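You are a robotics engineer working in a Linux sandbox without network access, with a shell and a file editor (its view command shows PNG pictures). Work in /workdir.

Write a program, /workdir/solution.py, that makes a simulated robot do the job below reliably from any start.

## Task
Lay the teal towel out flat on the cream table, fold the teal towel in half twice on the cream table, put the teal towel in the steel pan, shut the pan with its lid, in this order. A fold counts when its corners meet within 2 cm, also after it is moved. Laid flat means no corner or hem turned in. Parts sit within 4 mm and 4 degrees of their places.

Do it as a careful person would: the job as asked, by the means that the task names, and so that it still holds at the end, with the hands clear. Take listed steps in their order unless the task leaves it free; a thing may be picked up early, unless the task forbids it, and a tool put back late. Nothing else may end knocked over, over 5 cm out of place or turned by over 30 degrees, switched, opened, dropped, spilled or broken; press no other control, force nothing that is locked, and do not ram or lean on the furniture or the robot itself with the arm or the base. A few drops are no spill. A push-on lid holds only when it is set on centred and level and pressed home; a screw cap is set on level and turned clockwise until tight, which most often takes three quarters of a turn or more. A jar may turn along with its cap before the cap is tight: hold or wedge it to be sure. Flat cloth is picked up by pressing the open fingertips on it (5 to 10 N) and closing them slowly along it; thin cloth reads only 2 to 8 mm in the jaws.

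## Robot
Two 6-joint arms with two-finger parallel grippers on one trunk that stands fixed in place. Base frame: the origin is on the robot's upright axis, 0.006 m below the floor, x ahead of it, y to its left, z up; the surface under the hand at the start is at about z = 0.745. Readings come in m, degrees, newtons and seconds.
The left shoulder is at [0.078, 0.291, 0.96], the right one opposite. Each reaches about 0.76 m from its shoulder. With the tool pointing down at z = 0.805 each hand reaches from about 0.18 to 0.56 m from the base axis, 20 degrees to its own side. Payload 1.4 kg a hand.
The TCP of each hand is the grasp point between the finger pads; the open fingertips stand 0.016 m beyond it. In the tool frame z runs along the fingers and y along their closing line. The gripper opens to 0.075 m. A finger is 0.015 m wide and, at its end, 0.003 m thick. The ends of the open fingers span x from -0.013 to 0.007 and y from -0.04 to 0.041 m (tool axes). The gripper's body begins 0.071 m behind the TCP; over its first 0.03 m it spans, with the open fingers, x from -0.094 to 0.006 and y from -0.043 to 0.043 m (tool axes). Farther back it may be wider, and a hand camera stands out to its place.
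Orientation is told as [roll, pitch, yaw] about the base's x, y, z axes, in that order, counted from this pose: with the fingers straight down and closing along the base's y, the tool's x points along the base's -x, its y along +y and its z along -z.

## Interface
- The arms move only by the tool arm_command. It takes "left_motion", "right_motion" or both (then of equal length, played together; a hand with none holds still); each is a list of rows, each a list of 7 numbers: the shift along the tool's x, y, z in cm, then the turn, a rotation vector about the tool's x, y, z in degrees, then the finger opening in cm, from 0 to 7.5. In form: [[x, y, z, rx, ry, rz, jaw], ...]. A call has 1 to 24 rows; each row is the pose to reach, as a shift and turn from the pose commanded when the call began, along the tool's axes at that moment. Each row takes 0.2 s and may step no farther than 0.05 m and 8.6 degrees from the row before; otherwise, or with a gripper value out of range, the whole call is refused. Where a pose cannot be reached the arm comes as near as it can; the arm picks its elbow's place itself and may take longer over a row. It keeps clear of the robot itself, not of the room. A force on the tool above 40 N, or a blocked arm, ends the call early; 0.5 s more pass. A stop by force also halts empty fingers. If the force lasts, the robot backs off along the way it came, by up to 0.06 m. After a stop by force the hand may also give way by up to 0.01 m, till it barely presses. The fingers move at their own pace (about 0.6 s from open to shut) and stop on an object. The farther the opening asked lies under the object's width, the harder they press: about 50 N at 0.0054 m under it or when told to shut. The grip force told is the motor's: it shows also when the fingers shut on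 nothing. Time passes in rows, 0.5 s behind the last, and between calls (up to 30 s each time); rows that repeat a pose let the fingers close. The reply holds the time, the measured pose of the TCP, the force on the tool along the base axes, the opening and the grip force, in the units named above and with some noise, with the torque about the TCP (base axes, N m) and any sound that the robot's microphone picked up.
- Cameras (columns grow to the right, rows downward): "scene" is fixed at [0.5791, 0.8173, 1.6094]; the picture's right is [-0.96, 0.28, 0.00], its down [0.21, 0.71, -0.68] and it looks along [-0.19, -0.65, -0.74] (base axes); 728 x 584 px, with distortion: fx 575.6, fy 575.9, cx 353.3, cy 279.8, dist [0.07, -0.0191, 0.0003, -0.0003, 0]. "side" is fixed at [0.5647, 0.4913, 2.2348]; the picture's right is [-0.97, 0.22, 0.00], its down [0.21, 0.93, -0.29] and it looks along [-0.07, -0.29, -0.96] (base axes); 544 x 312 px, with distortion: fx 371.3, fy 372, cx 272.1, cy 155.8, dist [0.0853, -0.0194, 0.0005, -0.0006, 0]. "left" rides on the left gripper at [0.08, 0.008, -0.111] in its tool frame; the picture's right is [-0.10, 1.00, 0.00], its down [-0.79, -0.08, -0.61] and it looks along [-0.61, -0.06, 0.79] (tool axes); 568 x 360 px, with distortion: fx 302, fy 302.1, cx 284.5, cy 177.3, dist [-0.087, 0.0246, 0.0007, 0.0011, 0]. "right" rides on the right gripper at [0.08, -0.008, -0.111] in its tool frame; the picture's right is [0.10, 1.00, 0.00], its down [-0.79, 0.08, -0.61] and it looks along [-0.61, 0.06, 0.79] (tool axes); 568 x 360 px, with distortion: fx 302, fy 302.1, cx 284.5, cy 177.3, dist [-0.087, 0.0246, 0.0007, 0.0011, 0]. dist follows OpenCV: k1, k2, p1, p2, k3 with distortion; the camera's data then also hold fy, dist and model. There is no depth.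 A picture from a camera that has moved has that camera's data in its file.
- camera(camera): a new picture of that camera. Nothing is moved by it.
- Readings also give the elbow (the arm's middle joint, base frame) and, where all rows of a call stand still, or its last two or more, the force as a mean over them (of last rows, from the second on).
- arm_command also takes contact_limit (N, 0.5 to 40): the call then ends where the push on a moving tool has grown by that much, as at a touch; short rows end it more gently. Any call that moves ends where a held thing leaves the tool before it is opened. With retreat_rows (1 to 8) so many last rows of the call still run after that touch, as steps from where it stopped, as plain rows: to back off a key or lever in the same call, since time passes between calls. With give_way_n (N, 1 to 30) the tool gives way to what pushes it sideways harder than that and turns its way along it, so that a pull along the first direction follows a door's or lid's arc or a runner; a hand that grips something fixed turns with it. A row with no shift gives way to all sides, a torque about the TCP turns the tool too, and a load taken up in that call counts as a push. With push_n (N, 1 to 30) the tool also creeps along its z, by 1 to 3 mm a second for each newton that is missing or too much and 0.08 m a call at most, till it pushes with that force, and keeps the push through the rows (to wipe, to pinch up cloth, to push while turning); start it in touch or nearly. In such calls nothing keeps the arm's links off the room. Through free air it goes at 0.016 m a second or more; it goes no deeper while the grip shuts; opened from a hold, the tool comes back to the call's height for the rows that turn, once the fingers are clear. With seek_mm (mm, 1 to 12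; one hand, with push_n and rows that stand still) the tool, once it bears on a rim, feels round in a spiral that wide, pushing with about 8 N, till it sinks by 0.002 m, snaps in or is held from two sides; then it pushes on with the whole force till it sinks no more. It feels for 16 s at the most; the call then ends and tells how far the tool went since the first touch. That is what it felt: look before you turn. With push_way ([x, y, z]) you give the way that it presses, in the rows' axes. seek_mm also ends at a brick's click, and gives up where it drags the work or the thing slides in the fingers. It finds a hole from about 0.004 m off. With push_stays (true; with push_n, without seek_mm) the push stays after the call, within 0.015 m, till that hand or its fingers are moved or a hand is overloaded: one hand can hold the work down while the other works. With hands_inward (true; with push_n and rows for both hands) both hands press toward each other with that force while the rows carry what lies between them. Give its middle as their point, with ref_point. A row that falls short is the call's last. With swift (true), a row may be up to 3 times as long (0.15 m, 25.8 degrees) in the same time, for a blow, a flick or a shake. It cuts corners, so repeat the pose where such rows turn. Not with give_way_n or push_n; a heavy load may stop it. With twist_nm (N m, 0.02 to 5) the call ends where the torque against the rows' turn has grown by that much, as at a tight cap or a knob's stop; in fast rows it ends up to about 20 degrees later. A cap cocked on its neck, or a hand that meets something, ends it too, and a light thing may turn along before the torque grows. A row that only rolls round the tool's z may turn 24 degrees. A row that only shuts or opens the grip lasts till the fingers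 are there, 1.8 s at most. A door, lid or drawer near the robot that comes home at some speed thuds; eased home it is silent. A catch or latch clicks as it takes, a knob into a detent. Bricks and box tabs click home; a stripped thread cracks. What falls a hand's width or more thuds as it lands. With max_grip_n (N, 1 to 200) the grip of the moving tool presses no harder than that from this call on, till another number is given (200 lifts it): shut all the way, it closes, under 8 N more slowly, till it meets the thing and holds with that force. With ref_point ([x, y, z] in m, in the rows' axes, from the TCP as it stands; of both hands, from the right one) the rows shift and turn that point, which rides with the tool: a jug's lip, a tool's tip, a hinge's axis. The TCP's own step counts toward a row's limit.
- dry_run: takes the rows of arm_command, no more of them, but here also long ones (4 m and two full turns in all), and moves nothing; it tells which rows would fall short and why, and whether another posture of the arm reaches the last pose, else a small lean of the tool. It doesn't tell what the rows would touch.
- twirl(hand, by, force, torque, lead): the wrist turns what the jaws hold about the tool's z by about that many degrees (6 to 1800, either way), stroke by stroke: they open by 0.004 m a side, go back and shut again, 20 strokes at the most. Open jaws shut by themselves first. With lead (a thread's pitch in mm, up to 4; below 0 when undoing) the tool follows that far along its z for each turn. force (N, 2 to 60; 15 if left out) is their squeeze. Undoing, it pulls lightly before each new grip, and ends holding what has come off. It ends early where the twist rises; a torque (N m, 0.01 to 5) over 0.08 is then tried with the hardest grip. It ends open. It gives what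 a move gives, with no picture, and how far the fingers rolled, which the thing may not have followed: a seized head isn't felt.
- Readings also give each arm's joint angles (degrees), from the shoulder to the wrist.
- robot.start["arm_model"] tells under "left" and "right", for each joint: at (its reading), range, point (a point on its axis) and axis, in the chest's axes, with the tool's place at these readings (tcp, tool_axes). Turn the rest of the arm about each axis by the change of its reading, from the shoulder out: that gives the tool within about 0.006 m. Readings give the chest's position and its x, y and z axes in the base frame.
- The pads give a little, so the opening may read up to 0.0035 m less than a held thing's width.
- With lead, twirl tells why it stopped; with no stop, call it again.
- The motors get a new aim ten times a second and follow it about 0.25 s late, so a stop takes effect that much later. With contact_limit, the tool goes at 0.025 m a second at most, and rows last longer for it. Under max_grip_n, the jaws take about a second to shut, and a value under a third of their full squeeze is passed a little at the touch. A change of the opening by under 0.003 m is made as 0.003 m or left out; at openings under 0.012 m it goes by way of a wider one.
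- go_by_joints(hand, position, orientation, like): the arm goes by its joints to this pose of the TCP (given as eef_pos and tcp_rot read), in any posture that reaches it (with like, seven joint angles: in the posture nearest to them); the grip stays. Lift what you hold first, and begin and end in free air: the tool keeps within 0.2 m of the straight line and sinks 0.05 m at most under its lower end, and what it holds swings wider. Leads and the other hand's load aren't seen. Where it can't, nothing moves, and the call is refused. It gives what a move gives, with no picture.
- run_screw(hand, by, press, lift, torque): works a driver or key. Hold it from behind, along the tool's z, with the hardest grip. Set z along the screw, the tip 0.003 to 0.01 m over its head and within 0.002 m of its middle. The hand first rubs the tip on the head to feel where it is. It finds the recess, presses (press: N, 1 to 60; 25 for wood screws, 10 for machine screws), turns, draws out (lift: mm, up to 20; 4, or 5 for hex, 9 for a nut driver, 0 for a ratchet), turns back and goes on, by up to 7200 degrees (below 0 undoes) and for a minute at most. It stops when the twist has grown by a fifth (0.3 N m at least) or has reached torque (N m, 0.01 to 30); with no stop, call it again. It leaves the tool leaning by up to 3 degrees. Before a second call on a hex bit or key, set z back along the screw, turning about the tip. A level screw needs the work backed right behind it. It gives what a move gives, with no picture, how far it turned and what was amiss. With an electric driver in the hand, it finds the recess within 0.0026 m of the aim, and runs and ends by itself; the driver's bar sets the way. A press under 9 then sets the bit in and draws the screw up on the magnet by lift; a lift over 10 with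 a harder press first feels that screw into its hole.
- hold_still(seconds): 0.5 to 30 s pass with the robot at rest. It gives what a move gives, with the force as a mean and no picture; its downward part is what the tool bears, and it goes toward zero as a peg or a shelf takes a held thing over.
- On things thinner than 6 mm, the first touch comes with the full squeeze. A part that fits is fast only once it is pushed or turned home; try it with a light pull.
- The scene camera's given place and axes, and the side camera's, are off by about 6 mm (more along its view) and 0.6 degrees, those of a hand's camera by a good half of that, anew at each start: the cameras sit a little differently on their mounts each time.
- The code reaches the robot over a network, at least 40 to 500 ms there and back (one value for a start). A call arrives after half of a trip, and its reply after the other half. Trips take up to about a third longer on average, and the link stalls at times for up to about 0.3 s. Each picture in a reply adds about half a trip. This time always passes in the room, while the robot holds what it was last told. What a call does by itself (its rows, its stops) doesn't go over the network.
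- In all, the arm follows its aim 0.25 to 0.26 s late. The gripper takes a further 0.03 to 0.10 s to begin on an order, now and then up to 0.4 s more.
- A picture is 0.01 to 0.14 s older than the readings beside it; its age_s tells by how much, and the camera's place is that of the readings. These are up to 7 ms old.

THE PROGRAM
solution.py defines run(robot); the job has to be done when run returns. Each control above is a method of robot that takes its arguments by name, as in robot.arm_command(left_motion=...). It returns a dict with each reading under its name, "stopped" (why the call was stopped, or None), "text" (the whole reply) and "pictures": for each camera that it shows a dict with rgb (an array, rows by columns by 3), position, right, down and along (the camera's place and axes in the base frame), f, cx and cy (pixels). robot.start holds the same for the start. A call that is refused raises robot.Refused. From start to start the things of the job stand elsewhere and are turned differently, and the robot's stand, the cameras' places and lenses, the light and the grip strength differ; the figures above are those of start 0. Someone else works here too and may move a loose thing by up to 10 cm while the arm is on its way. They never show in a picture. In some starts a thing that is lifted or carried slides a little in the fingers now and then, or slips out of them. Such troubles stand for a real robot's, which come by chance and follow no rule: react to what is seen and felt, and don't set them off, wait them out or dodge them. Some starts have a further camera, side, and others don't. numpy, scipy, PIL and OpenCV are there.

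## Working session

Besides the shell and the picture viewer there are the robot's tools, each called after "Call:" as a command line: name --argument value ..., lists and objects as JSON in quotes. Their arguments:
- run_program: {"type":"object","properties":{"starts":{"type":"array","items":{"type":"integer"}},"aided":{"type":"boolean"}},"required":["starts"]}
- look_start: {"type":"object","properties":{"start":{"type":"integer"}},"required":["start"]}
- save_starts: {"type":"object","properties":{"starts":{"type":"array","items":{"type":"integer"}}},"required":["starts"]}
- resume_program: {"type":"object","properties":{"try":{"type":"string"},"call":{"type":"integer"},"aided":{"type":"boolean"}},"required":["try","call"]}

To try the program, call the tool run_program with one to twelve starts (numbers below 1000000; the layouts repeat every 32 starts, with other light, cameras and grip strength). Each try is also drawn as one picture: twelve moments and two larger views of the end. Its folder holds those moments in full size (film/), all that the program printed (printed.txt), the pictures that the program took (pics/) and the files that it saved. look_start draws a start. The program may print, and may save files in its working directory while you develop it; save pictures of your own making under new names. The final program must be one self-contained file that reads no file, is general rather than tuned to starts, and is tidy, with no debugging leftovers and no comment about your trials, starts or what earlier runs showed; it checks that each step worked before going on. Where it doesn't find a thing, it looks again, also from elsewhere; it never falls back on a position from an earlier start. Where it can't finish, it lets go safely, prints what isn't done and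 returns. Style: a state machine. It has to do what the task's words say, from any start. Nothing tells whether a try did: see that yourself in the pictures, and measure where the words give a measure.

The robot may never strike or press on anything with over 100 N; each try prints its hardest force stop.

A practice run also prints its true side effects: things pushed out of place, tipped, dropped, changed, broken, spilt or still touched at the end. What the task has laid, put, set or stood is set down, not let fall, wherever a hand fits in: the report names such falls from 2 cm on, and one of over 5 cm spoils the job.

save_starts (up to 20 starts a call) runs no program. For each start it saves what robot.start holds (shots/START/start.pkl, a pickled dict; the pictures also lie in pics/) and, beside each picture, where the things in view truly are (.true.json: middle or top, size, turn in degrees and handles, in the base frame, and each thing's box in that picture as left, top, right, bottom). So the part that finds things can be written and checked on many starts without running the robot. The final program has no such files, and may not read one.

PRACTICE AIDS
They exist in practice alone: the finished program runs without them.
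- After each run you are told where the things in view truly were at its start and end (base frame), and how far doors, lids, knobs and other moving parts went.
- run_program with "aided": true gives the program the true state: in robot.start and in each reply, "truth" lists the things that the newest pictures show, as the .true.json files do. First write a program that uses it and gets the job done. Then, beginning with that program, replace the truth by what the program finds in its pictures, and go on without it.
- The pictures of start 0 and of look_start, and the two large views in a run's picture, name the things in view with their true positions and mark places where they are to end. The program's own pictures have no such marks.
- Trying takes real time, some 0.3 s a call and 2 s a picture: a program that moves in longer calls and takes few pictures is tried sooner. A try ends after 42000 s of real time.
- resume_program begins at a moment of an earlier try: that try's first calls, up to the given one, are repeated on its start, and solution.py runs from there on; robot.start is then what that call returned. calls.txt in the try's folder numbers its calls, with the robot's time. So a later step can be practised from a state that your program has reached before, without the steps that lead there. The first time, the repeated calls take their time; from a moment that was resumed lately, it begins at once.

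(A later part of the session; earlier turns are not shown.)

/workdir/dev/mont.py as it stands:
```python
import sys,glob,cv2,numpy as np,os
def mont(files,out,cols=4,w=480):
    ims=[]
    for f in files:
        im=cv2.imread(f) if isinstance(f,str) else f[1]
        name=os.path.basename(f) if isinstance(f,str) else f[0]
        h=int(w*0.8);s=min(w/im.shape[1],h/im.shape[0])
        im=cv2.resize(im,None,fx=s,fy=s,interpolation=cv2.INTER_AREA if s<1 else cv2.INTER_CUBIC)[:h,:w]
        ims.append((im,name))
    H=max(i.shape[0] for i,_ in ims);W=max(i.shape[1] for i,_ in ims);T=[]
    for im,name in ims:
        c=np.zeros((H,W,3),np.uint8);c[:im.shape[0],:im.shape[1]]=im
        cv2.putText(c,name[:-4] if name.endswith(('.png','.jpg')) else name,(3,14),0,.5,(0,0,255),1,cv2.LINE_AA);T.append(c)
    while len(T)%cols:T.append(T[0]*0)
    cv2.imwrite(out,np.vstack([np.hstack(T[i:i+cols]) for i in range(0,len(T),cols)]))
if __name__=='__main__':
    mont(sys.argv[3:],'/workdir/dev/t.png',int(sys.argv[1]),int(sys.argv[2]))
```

View /workdir/dev/t.png

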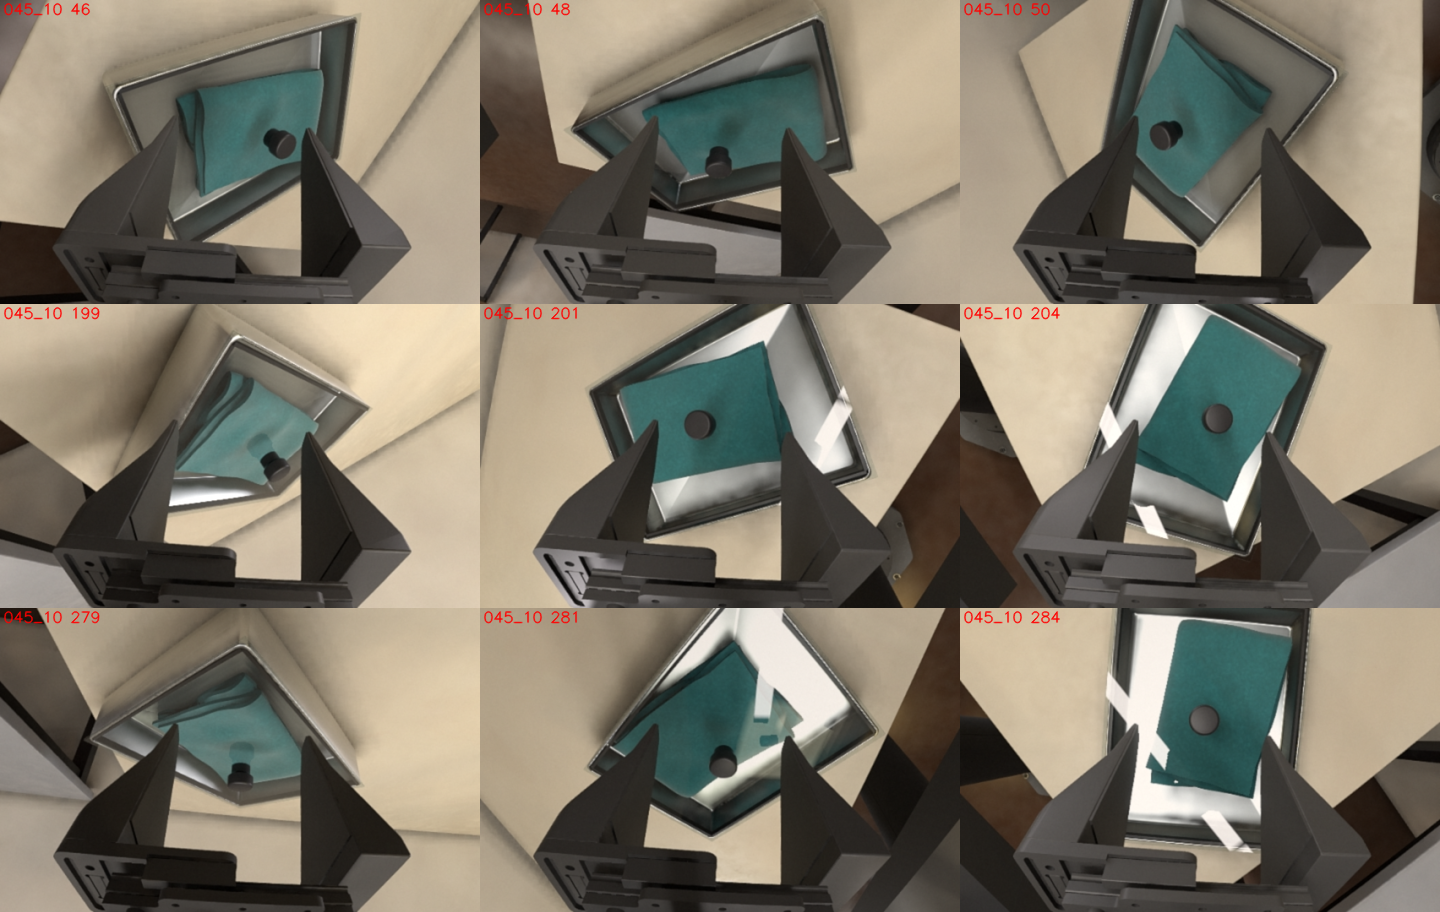

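```bash
cd /workdir && ls && wc -l src/*.py && cat src/30_rigid.py
```

```text
__pycache__
dev
pics
runs
shots
solution.py
src
start0
    24 src/00_head.py
   198 src/10_geometry.py
    94 src/20_camera.py
   208 src/30_rigid.py
    62 src/32_table.py
   108 src/35_outline.py
    90 src/40_calibration.py
   235 src/50_body.py
   187 src/60_world.py
   214 src/70_cloth.py
   248 src/75_lid.py
   480 src/80_job.py
  2148 total


# ---------------------------------------------------------------- finding the lid and the pan

@dataclass(frozen=True)
class Frame:
    """The rectangle by which a thing is seen: half sides and height over the thing's foot."""
    half: tuple
    height: float
    dark_line: bool

    def points(self, count=24):
        """Points along the sides, and the direction of the side at each."""
        corners = at_height(rectangle([0, 0], 0, self.half), self.height)
        sides = np.roll(corners, -1, axis=0) - corners
        share = np.linspace(0.04, 0.96, count)[None, :, None]
        return (corners[:, None] + share * sides[:, None]).reshape(-1, 3), np.repeat(unit(sides), count, axis=0)


FRAMES = {"lid": Frame((0.107, 0.142), 0.0025, True), "pan": Frame((0.112, 0.147), 0.060, False)}
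PAN_FLOOR = Frame((0.109, 0.144), 0.003, False)
OUTER_HALF = np.array([0.115, 0.150])
TABLE_HALF = np.array([0.35, 0.64])
# Boxes that fill the things: the lid's glass and knob, and the pan's four walls.
SOLIDS = {"lid": np.array([[[-0.115, -0.150, 0], [0.115, 0.150, 0.01]], [[-0.014, -0.014, 0], [0.014, 0.014, 0.04]]]),
          "pan": np.array([[[0.110, -0.148, 0], [0.113, 0.148, 0.06]], [[-0.113, -0.148, 0], [-0.110, 0.148, 0.06]],
                           [[-0.113, 0.145, 0], [0.113, 0.148, 0.06]], [[-0.113, -0.148, 0], [0.113, -0.145, 0.06]]])}


def plan_grid(centre, angle, reach, cell):
    """A turned square of places on the table."""
    steps = np.arange(-reach, reach, cell)
    u = heading(angle)
    return np.asarray(centre)[:2] + steps[None, :, None] * u + steps[:, None, None] * leftward(u)


def side_scores(plan, half, dark_line):
    """For each cell as the middle: how well two sides along the rows show (half: in cells)."""
    before, after = np.roll(plan, 3 if dark_line else 1, axis=0), np.roll(plan, -3 if dark_line else -1, axis=0)
    if dark_line:
        line = (np.minimum(before, after) - plan) / 0.3
    else:
        along = np.abs(np.roll(plan, 1, axis=1) - np.roll(plan, -1, axis=1))
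        line = (np.abs(before - after) - 1.5 * along - 0.02) / 0.15
    line = cv2.dilate(np.nan_to_num(np.clip(line, 0, 1), nan=0.25), np.ones((2, 1), np.uint8))
    side = cv2.blur(line, (2 * half[0] - 3, 2), anchor=(-1, 0))
    return (np.roll(side, half[1], axis=0) + np.roll(side, -half[1], axis=0)) / 2


def search_frame(picture, name, table_z, centre=(0.45, 0.0), reach=0.95, avoid=None):
    """The best place for the lid or the pan in one picture, and a score from 0 to 1."""
    frame, cell = FRAMES[name], 0.003
    grey = picture.clear_grey.copy()
    if avoid is not None:
        outline = at_height(rectangle(avoid.p, avoid.yaw, OUTER_HALF + 0.01), avoid.p[2])
        cv2.fillConvexPoly(grey, picture.project(outline).astype(np.int32), np.nan)
    grid = plan_grid(centre, 0, reach, cell)
    levels = [(frame.height, 1.0)] if frame.dark_line else [(frame.height, 0.7), (0.002, 0.3)]
    plans = [sample(grey, picture.project(at_height(grid, table_z + z)), np.nan) for z, _ in levels]
    middle, best = reach / cell, (0.0, None)
    cells = np.round(np.array(frame.half) / cell).astype(int).tolist()
    for angle in np.arange(0, 180, 3) * DEG:
        spin = cv2.getRotationMatrix2D((middle, middle), angle / DEG, 1.0)
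        score = 0
        for plan, (_, weight) in zip(plans, levels):
            spun = cv2.warpAffine(plan, spin, plan.shape, borderValue=np.nan)
            score = score + weight * np.sqrt(np.abs(side_scores(spun, cells, frame.dark_line)
                                                    * side_scores(cv2.transpose(spun), cells[::-1], frame.dark_line).T))
        _, top, _, (column, row) = cv2.minMaxLoc(score)
        if top > best[0]:
            place = level_pose(centre, table_z, angle).to_base([column * cell - reach, row * cell - reach, 0])
            best = (top, level_pose(place, table_z, angle))
    return best


@dataclass
class Sighting:
    """Where the points of a thing's frame were seen, each across its side only."""
    picture: Picture
    name: str
    points: np.ndarray
    pixels: np.ndarray
    normals: np.ndarray

    def misses(self, place, camera=None):
        return np.sum((self.picture.project(place.to_base(self.points), camera) - self.pixels) * self.normals, -1)


def sight_frame(picture, name, place, window, camera=None):
    """Look for the frame's sides within so many pixels of where they are expected."""
    frame = FRAMES[name]
    points, sides = frame.points()
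    pixels = picture.project(place.to_base(points), camera)
    normals = leftward(unit(picture.project(place.to_base(points + 0.002 * sides), camera) - pixels))
    distance = length(place.to_base(points) - picture.camera.p)
    width = np.clip(picture.focal[0] * (0.005 if frame.dark_line else 0.002) / distance, 2.5, 10)[:, None]
    steps = np.arange(-window - 10, window + 10.1, 0.5)
    across = pixels[:, None] + steps[None, :, None] * normals[:, None]
    image = picture.dark_lines if frame.dark_line else picture.clear_grey
    profile = np.mean([sample(image, across + k * leftward(normals)[:, None], np.nan) for k in (-2, 0, 2)], axis=0)
    response = profile if frame.dark_line else 8 * np.abs(np.gradient(profile, axis=1))
    ranked = np.nan_to_num(response) * (np.abs(steps) <= window) * (1 - 0.5 * np.abs(steps) / window)
    peak = np.argmax(ranked, axis=1)
    top = response[np.arange(len(peak)), peak][:, None]
    weights = np.where(np.abs(steps - steps[peak][:, None]) <= width, np.maximum(response - 0.4 * top, 0), 0)
    offset = np.sum(weights * steps, axis=1) / (np.sum(weights, axis=1) + 1e-9)
    seen = np.isfinite(offset) & (top[:, 0] > 0.15) & (ranked.max(axis=1) > 0)
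    return Sighting(picture, name, points[seen], (pixels + offset[:, None] * normals)[seen], normals[seen])


def robust(misses, scale=1.0):
    """Residuals whose squares add up to a Cauchy loss."""
    return np.sign(misses) * scale * np.sqrt(np.log1p((misses / scale) ** 2))


def frame_response(picture, name, pixels, along):
    """How well a frame shows at these pixels (..., points, 2), with its sides running along."""
    if FRAMES[name].dark_line:
        lines = cv2.GaussianBlur(np.nan_to_num(np.minimum(picture.dark_lines, 0.6), nan=0.04), (0, 0), 2.5)
        return sample(lines, pixels, 0.04).mean(axis=-1)
    down, right = np.nan_to_num(np.gradient(picture.clear_grey))
    size = np.hypot(right, down) + 1e-6
    gain = np.clip(size - 0.012, 0, 0.05) / size ** 2
    field = cv2.GaussianBlur(np.dstack([gain * (right ** 2 - down ** 2), gain * 2 * right * down]), (0, 0), 2.5)
    wanted = -np.stack([along[:, 0] ** 2 - along[:, 1] ** 2, 2 * along[:, 0] * along[:, 1]], axis=-1)
    return np.sqrt(np.maximum(np.sum(sample(field, pixels) * wanted, axis=-1), 0)).mean(axis=-1)


def visible_edges(picture, name, place):
    """Points on a thing's frame, for the pan also on its floor's border, and their sides' way in the picture."""
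    points, sides = FRAMES[name].points(12)
    if name == "pan":
        floor, floor_sides = PAN_FLOOR.points(6)
        eye = place.from_base(picture.camera.p)
        at_rim = floor + (eye - floor) * (FRAMES[name].height - PAN_FLOOR.height) / (eye[2] - PAN_FLOOR.height)
        open_to_view = np.all(np.abs(at_rim[:, :2]) < FRAMES[name].half, axis=1)
        points, sides = np.vstack([points, floor[open_to_view]]), np.vstack([sides, floor_sides[open_to_view]])
    points, further = place.to_base(points), place.to_base(points + 0.002 * sides)
    return points, unit(picture.project(further) - picture.project(points))


@dataclass
class Fix:
    """A camera's pose in a thing's axes as one picture shows it, and the covariance of its error."""
    picture: Picture
    name: str
    camera: Pose
    covariance: np.ndarray


def fix_camera(picture, name, place, doubt):
    """Find the camera's pose by a frame, if it is turned by no more than doubt (degrees) from the expected."""
    points, along = visible_edges(picture, name, place)
    steps = np.linspace(-doubt, doubt, 17) * DEG
    turns = np.array(list(itertools.product(steps, steps, steps[2:-2:2])))
    local = picture.camera.from_base(points) @ Rotation.from_rotvec(turns).as_matrix()
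    scores = frame_response(picture, name, picture.project(picture.camera.to_base(local)), along)
    camera = picture.camera.nudged(np.r_[np.zeros(3), turns[np.argmax(scores)]])
    spread = np.repeat([0.005, 0.03], 3)
    for window in (9, 5, 3):
        sighting = sight_frame(picture, name, place, window, camera)
        fit = least_squares(lambda x: np.r_[robust(sighting.misses(place, camera.nudged(x * spread)), window / 4), x],
                            np.zeros(6))
        camera = camera.nudged(fit.x * spread)
    if np.sum(np.abs(sighting.misses(place, camera)) < 1) < 30:
        return None
    slopes = fit.jac[:-6] / spread * (1.0 if FRAMES[name].dark_line else 0.5)
    return Fix(picture, name, place.inverse() @ camera, np.linalg.inv(slopes.T @ slopes + np.eye(6)))


def refine_place(pictures, name, place, windows=(6, 3, 2), free=False):
    """Fit a thing's place (if free, also its height and lean); gives it and the share of points that agree."""
    spread = np.array([0.02, 0.02, 0.01, 0.05, 0.05, 0.1] if free else [0.02, 0.02, 0, 0, 0, 0.1])
    sightings = []
    for window in windows:
        sightings = [sight_frame(picture, name, place, window) for picture in pictures]

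        def residuals(x):
            moved = place.nudged(x * spread)
            return np.concatenate([robust(s.misses(moved), window / 3) for s in sightings] + [x])

        place = place.nudged(least_squares(residuals, np.zeros(6)).x * spread)
    agreeing = sum(np.sum(np.abs(s.misses(place)) < 1.5) for s in sightings)
    points = place.to_base(FRAMES[name].points()[0])
    in_view = sum(np.isfinite(sample(p.clear_grey, p.project(points), np.nan)).sum() for p in pictures)
    return place, agreeing / max(in_view, 30)


def knob_scores(picture, points):
    """For a level grid of 2 mm cells: by how much a disc of the knob's size is darker than all sides of it."""
    pixels = picture.project(points)
    plan = sample(np.where(picture.hidden, np.nan, np.log(picture.smooth.max(axis=2) + 8)), pixels, np.nan)
    patches = ndimage.uniform_filter(np.nan_to_num(plan, nan=5.5), 5)
    around = np.min([np.roll(patches, np.round(14 * heading(angle)).astype(int), (0, 1))
                     for angle in np.arange(0, 360, 20) * DEG], axis=0)
    inside = cv2.filter2D(np.nan_to_num(plan, nan=5.5), -1, disc(7) / disc(7).sum())
    return np.where(np.isnan(plan), 0.1, np.tanh(around - inside))


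def find_knob(pictures, centre, heights):
    """The top of the lid's knob, near the centre and at one of these heights; None if the pictures agree on none."""
    grid, best = plan_grid(centre, 0, 0.28, 0.002), (0.25, None)
    for z in heights:
        _, top, _, (column, row) = cv2.minMaxLoc(np.mean([knob_scores(p, at_height(grid, z)) for p in pictures], axis=0))
        if top > best[0]:
            best = (top, at_height(grid[row, column], z))
    dbg("knob", *best)
    return best[1]
```

```bash
cd /workdir && cat src/75_lid.py && cat dev/load.py && cat dev/ed.py
```

```text
# ---------------------------------------------------------------- handling the lid

@dataclass
class LidMove:
    """One hand takes the lid by its knob with this grip and sets it down at the goal."""
    cost: float
    hand: str
    grip: Pose
    goal: Pose


class Lid:
    """Moving the lid about the table and onto the pan."""

    KNOB_HEIGHT, LIP_HEIGHT, LOW, HIGH = 0.032, 0.008, 0.023, 0.085
    KNOB_WIDTHS = (0.022, 0.036)

    def __init__(self, body, scene, hands):
        self.body, self.scene, self.hands = body, scene, hands
        self.held = None        # the lid's pose in the hand
        self.taken_from = None  # where it lay when it was picked up

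    def knob_pose(self, place, yaw, lean):
        return Pose(place.p + UP * self.KNOB_HEIGHT, tool_axes(place.yaw + yaw * DEG, lean * DEG))

    def grips(self, place):
        """How awkward each grip (hand, yaw on the lid, lean; in degrees) is that can be made at a place."""
        found = {}
        for hand, yaw, lean in itertools.product(HANDS, range(0, 360, 15), range(0, 49, 8)):
            pose = self.knob_pose(place, yaw, lean)
            if (all(self.body.reaches(hand, pose.shifted(UP * rise), 5 * DEG) for rise in (-0.01, 0.04))
                    and self.scene.gap_to_things(pose, JAW_OPEN, ["pan"]) > 0.008):
                sway, roll = np.abs(posture_for(hand, pose)[4:])
                found[hand, yaw, lean] = lean * DEG + 0.5 * sway + 0.1 * roll
        return found

    def plan(self, place, goal, here, there):
        """The easiest move between two places with these grips; a half turn of the lid makes no difference."""
        moves = [(cost + there[hand, (yaw + flip) % 360, lean] + 0.1 * abs(wrap(goal.yaw + flip * DEG - place.yaw)),
                  hand, yaw, lean, flip)
                 for (hand, yaw, lean), cost in here.items() for flip in (0, 180) if (hand, (yaw + flip) % 360, lean) in there]
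        if not moves:
            return None
        cost, hand, yaw, lean, flip = min(moves)
        return LidMove(cost, hand, self.knob_pose(place, yaw, lean), level_pose(goal.p, goal.p[2], goal.yaw + flip * DEG))

    def plan_parking(self, site, towel):
        """A move that takes the lid away from the site; None if it is as well placed as it can be."""
        scene, lid = self.scene, self.scene.places["lid"]
        centre, size, angle = cv2.minAreaRect((1000 * towel.cells).astype(np.float32))
        heap = (level_pose(np.array(centre) / 1000, 0, angle * DEG), np.array(size) / 2000)

        def costs(centres, twist):
            rim = centres[:, None] + border((0, 0), lid.yaw + twist, OUTER_HALF)
            to_site, to_edge = outside(site, TOWEL_HALF, rim).min(axis=1), -outside(scene.table, TABLE_HALF, rim).max(axis=1)
            lacks = [(4, 0.025 - to_site), (1, 0.11 - to_site), (1.5, 0.015 - to_edge), (10, -0.04 - to_edge),
                     (0.05, length(centres - lid.p[:2])), (0.3, length(centres - SHOULDER["left"][:2]) - 0.43)]
            free = np.minimum(outside(*heap, rim), outside(scene.places["pan"], OUTER_HALF, rim)).min(axis=1) > 0.01
            return sum(weight * np.maximum(lack, 0) for weight, lack in lacks) + 0.02 * abs(twist), free

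        grid = plan_grid(SHOULDER["left"], 0, 0.64, 0.015).reshape(-1, 2)
        grid = grid[(length(grid - SHOULDER["left"][:2]) < 0.62) & (outside(scene.table, TABLE_HALF, grid) < -0.07)]
        options = []
        for twist in np.arange(-90, 90, 7.5) * DEG:
            cost, free = costs(grid, twist)
            options += [(value, *point, twist) for value, point in zip(cost[free], grid[free])]
        as_it_is, here = costs(lid.p[None, :2], 0.0)[0][0], self.grips(lid)
        for cost, x, y, twist in sorted(options)[:160:4]:
            if cost > as_it_is - 0.035:
                break
            goal = level_pose((x, y), scene.table_z, lid.yaw + twist)
            move = self.plan(lid, goal, here, self.grips(goal))
            if move:
                return move
        return None

    def seat(self):
        """Where the lid is when it shuts the pan."""
        return self.scene.places["pan"].shifted(UP * (FRAMES["pan"].height - self.LIP_HEIGHT))

    def plan_to_pan(self):
        lid = self.scene.places["lid"]
        return self.plan(lid, self.seat(), self.grips(lid), self.grips(self.seat()))

    def plan_relay(self):
        """A move to between the hands, which leaves the lid turned as the next move wants it."""
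        scene, lid, seat = self.scene, self.scene.places["lid"], self.seat()
        centres = plan_grid((0.45, 0.05), 0, 0.3, 0.01).reshape(-1, 2)
        here, on_pan = self.grips(lid), self.grips(seat)
        options = []
        for yaw in seat.yaw + np.arange(0, 180, 15) * DEG:
            rim = centres[:, None] + border((0, 0), yaw, OUTER_HALF)
            free = centres[(outside(seat, OUTER_HALF, centres) > 0.21) & (centres[:, 0] > 0.36)
                           & (outside(scene.table, TABLE_HALF, rim).max(axis=1) < 0)]
            goal = level_pose(free[length(free - [0.3, -0.02]).argmin()], scene.table_z, yaw)
            there = self.grips(goal)
            first, second = self.plan(lid, goal, here, there), self.plan(goal, seat, there, on_pan)
            if first:
                options.append((first.cost + 3 * (second.cost if second else 10), first))
        if not options:
            raise StepFailed("the lid is out of reach")
        return min(options, key=lambda option: option[0])[1]

    def look_from_above(self, hand, grip, name, place):
        """A thing's place as seen from just above a grip on it, where the arm errs as it will at the grip."""
        body, known = self.body, self.scene.places[name]
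        above = body.reaching_pose(hand, grip.to_base(TIP) + UP * 0.1, grip.axes)
        body.travel({hand: posture_for(hand, above), OTHER[hand]: rest_posture(OTHER[hand], 40 * DEG)}, JAW_OPEN)
        if not self.scene.locate(name, [body.look(hand)]):
            self.scene.find(name)
            body.go_to(hand, above)
        seen = self.scene.places[name]
        if length(seen.p - known.p) > 0.02:
            raise StepFailed(f"the {name} has been moved")
        return level_pose(seen.p, place.p[2], place.yaw + wrap(seen.yaw - place.yaw, np.pi))

    def grasp(self, hand, grip):
        body = self.body
        body.sink(hand, grip, 0.065, (0.045, 0.025, 0.01, 0.0))
        body.play({hand: [(None, 0.035), (None, 0.0), (None, 0.0)]}, max_grip_n=50)
        if not self.KNOB_WIDTHS[0] < body.opening(hand) < self.KNOB_WIDTHS[1]:
            self.release(hand)
            raise StepFailed("the fingers missed the lid's knob")

    def take(self, move):
        """Grip the knob and lift the lid a little."""
        body, hand, known = self.body, move.hand, self.scene.places["lid"]
        lid = self.look_from_above(hand, move.grip, "lid", known)
        self.grasp(hand, move.grip.shifted(lid.p - known.p))
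        self.held, self.taken_from = body.pose(hand).inverse() @ lid, lid
        self.held.p[1] = 0.0
        self.hands.guide({hand: [body.aimed_pose(hand).shifted(UP * self.LOW)]}, 0.3)

    def check_hold(self, hand):
        """See by the hand's camera whether the lid has turned in the fingers."""
        picture, pose = self.body.look(hand), self.body.pose(hand)
        guess = pose @ self.held
        fits = [refine_place([picture], "lid", guess @ level_pose((0, 0), 0, twist * DEG), (14, 8, 4, 3), free=True)
                for twist in (0, -7, 7)]
        place, share = max(fits, key=lambda fit: fit[1])
        dbg_lid("in_hand", place, share, guess)
        if share > self.scene.LIKELY:
            self.held = self.held @ level_pose((0, 0), 0, wrap(place.yaw - guess.yaw))

    def swing(self, hand, goal, height):
        """Carry the lid level to over the goal, at that height over the table."""
        body, grip = self.body, self.held.inverse()
        start = body.aimed_pose(hand) @ self.held
        ends = [posture_for(hand, place @ grip) for place in (start, goal)]
        rough = (ends[1][0] - ends[1][5]) - (ends[0][0] - ends[0][5])
        twist = rough + wrap(goal.yaw - start.yaw - rough)
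        poses = []
        for share in np.linspace(0, 1, 12):
            pose = level_pose(start.p + share * (goal.p - start.p), self.scene.table_z + height, start.yaw + share * twist) @ grip
            outward = unit(at_height(pose.p - SHOULDER[hand], 0))
            detours = (pose.shifted(outward * way) for way in sorted(np.arange(-0.1, 0.2, 0.01), key=abs))
            poses.append(next((p for p in detours if body.reaches(hand, p)), pose))
        self.hands.guide({hand: poses}, 0.5)

    def release(self, hand):
        body = self.body
        body.play({hand: [(None, body.opening(hand) + 0.006), (None, 0.06), (None, 0.06)]})
        for rise in (0.05, 0.06):
            pose = body.aimed_pose(hand)
            body.move({hand: [(body.reaching_pose(hand, pose.to_base(TIP) + UP * rise, pose.axes), None)]}, 0.4)

    def set_down(self, hand, goal, height):
        self.swing(hand, goal, height)
        self.scene.places["lid"] = goal
        self.body.play({hand: [(goal.shifted(-0.003 * UP) @ self.held.inverse(), None)]}, 0.15)
        self.release(hand)

    def shift(self, move):
        """Move the lid to another place on the table."""
        self.take(move)
        self.set_down(move.hand, move.goal, self.LOW)

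    def put_back(self, hand):
        if self.held is not None:
            self.set_down(hand, self.taken_from, self.HIGH)

    def knob_over_pan(self):
        """The knob's place if the lid lies on the pan or leans on it, else None."""
        pan = self.scene.places["pan"]
        knob = find_knob(self.scene.tour("right", [(pan.p, 3)]), pan.p, pan.p[2] + np.arange(0.03, 0.115, 0.005))
        return knob if knob is not None and knob[2] > pan.p[2] + 0.048 else None

    def take_off(self, knob, spot):
        """Take a lid that lies askew to this spot of the table, which sets it level."""
        body, hand = self.body, "right"
        grip = body.reaching_pose(hand, knob - 0.018 * UP, tool_axes(bearing(knob - SHOULDER[hand])))
        body.go_to(hand, grip.shifted(0.1 * UP), JAW_OPEN)
        self.grasp(hand, grip)
        self.held, self.taken_from = None, None
        high = self.scene.table_z + 0.15
        self.hands.carry({hand: [at_height(knob, high), at_height(spot, high), at_height(spot, self.scene.table_z + 0.014)]}, 0.3)
        self.scene.places["lid"] = level_pose(spot, self.scene.table_z, 0)
        self.release(hand)

    def bear_down(self, hand, force, strokes):
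        """Push the lid down through strokes (x, y, twist); gives the height at which it ends."""
        pose = self.body.aimed_pose(hand)
        rows = [(pose @ self.held @ level_pose((x, y), 0, twist) @ self.held.inverse(), None) for x, y, twist in strokes]
        self.body.play({hand: rows}, 0.1, push_n=force, push_way=(-pose.axes[2]).tolist())
        if not self.body.holds(hand):
            raise StepFailed("the lid slipped out of the fingers")
        return self.body.pose(hand).p[2]

    def rest(self, hand, place):
        """Set the lid on the pan's rim, over that place; gives the height at which it rests."""
        self.body.sink(hand, place @ self.held.inverse(), None, self.LIP_HEIGHT + np.array([0.012, 0.004, -0.004]))
        return self.bear_down(hand, 3, [(0, 0, 0)] * 7)

    def slide_home(self, hand, seat, way, on_rim):
        """From short of its seat, rub the lid sideways until its lip sinks between the long walls; then slide it along."""
        self.hands.ease_off(hand, on_rim + 0.012)
        sunk = on_rim - self.rest(hand, seat @ level_pose((0, -way * 0.016), 0, 0))
        for beat in (3, 4, 5, 6):
            if sunk < 0.003:
                sunk = on_rim - self.bear_down(hand, 3, [((0.011 + 0.002 * beat) * np.sin(phase), 0, beat * DEG * np.sin(beat * phase))
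                                                         for phase in np.arange(1, 17) * np.pi / 8])
                dbg_rel("rub", sunk, seat)
        for step in range(12):
            if sunk < 0.0063:
                sunk = on_rim - self.bear_down(hand, 3, [(0.002 * (-1) ** step, way * 0.002, 0), (0, way * 0.004, 0)])
        dbg_rel("slid", sunk, seat)
        strain = (self.body.aimed_pose(hand).p - self.body.pose(hand).p) @ seat.axes
        self.bear_down(hand, 15, [(*-strain[:2], 0)] * 6)
        sunk = on_rim - self.bear_down(hand, 3, [(0, 0, 0)] * 6)
        dbg_rel("pressed", sunk, seat)
        return 0.0065 < sunk < 0.013

    def shut(self, move):
        """Rest the lid askew on the pan to feel the height of the rim, then work it in until it is lower by its lip."""
        hand = move.hand
        seat = self.look_from_above(hand, move.goal @ self.scene.places["lid"].inverse() @ move.grip, "pan", move.goal)
        self.take(move)
        if self.scene.has_moved("pan"):
            raise StepFailed("the pan has been moved")
        self.swing(hand, seat, self.HIGH)
        on_rim = self.rest(hand, max((seat @ level_pose((0, 0), 0, twist * DEG) for twist in (-12, 12)),
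                                     key=lambda place: slack(posture_for(hand, place @ self.held.inverse()))))
        self.check_hold(hand)
        if not any(self.slide_home(hand, seat, way, on_rim) for way in (1, -1, 1, -1)):
            raise StepFailed("the lid didn't sink into the pan")
        self.release(hand)
import glob,pickle,json,sys,time
sys.path.insert(0,'/workdir/dev')
from mont import mont
for f in sorted(glob.glob('/workdir/src/*.py')): exec(compile(open(f).read(),f,'exec'))
np.set_printoptions(precision=3,suppress=True,linewidth=200)
SHOTS=sorted(int(f.split('/')[-1]) for f in glob.glob('/workdir/shots/*'))
def shot(s):
    d=pickle.load(open(f'/workdir/shots/{s}/start.pkl','rb'))
    t=json.load(open(f'/workdir/shots/{s}/pics/000_scene.true.json'))['things']
    return d,{x['name'].split()[-1]:x for x in t}
def rpose(d,h): return Pose(np.array(d[h+'_eef_pos']),Rotation.from_euler('xyz',d[h+'_tcp_rot'],degrees=True).as_matrix()@TOOL_DOWN)
def calls(run):
    out=[]
    with open(f'/workdir/runs/{run}/calls.pkl','rb') as f:
        while True:
            try: out.append(pickle.load(f))
            except EOFError: return out
def decode(r):
    r=dict(r);r['pictures']={k:dict(v,rgb=cv2.imdecode(v['rgb'],1)) for k,v in r['pictures'].items()};return r
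class Replay:
    class Refused(Exception):pass
    def __init__(s,run):
        s.c=calls(run);s.n=0;s.truth={};s.start=s.get(0)
    def get(s,n):
        r=decode(s.c[n][2])
        for x in r.get('truth') or []: s.truth[x['name'].split()[-1]]=x
        return r
    def __getattr__(s,name):
        def call(**kw):
            s.n+=1;assert s.c[s.n][0]==name,(s.n,name);return s.get(s.n)
        return call
def picture_at(R,b,n):
    k=n
    while 'left_eef_pos' not in R.c[k][2]:k-=1
    b.readings=R.c[k][2];R.n=n-1;p=b.look(R.c[n][1]['camera']);p.n=n;p.readings=b.readings;return p
import io,zlib,os,re
def snaps(run):
    out={}
    with open(f'/workdir/runs/{run}/snaps.pkl','rb') as f:
        while True:
            try:n,b=pickle.load(f);out[n]=b
            except EOFError:return out
class _U(pickle.Unpickler):
    def persistent_load(s,k): return s.R if k=='ROBOT' else globals()[k]
def job_at(run,n,R=None):
    S=snaps(run);k=max(x for x in S if x<=n);u=_U(io.BytesIO(zlib.decompress(S[k])));u.R=R or Replay(run);u.R.n=k;return u.load(),u.R
def runs(k): return [os.path.basename(d) for d in sorted(glob.glob(f'/workdir/runs/{k}_*'))]
def logs(run,word): return [int(m.group(1)) for m in re.finditer(r'^ *(\d+) (?:t\d+ )?'+word,open(f'/workdir/runs/{run}/log.txt').read(),re.M)]
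def pics(R,b,lo,hi): return [picture_at(R,b,n) for n in range(lo,hi+1) if R.c[n][0]=='camera']
dbg=dbg_lid=dbg_shape=dbg_end=lambda *a:None
import glob
def F(k): return glob.glob(f'/workdir/src/{k}_*.py')[0] if isinstance(k,int) or k=='00' else '/workdir/'+k
def sub(f,a,b,n=1):
    f=F(f);s=open(f).read();assert a in s,(f,a);open(f,'w').write(s.replace(a,b,n))
def put(f,head,new):
    """replace the def/class that starts with head by new"""
    f=F(f);L=open(f).read().split('\n');k=[i for i,l in enumerate(L) if l.lstrip().startswith(head)];assert len(k)==1,(head,k);i=k[0];ind=len(L[i])-len(L[i].lstrip());j=i+1
    while j<len(L) and (not L[j].strip() or len(L[j])-len(L[j].lstrip())>ind): j+=1
    while not L[j-1].strip(): j-=1
    open(f,'w').write('\n'.join(L[:i]+new.strip('\n').split('\n')+L[j:]) if new else '\n'.join(L[:i-1]+L[j:]))
def add(f,new): open(F(f),'a').write(new)
```

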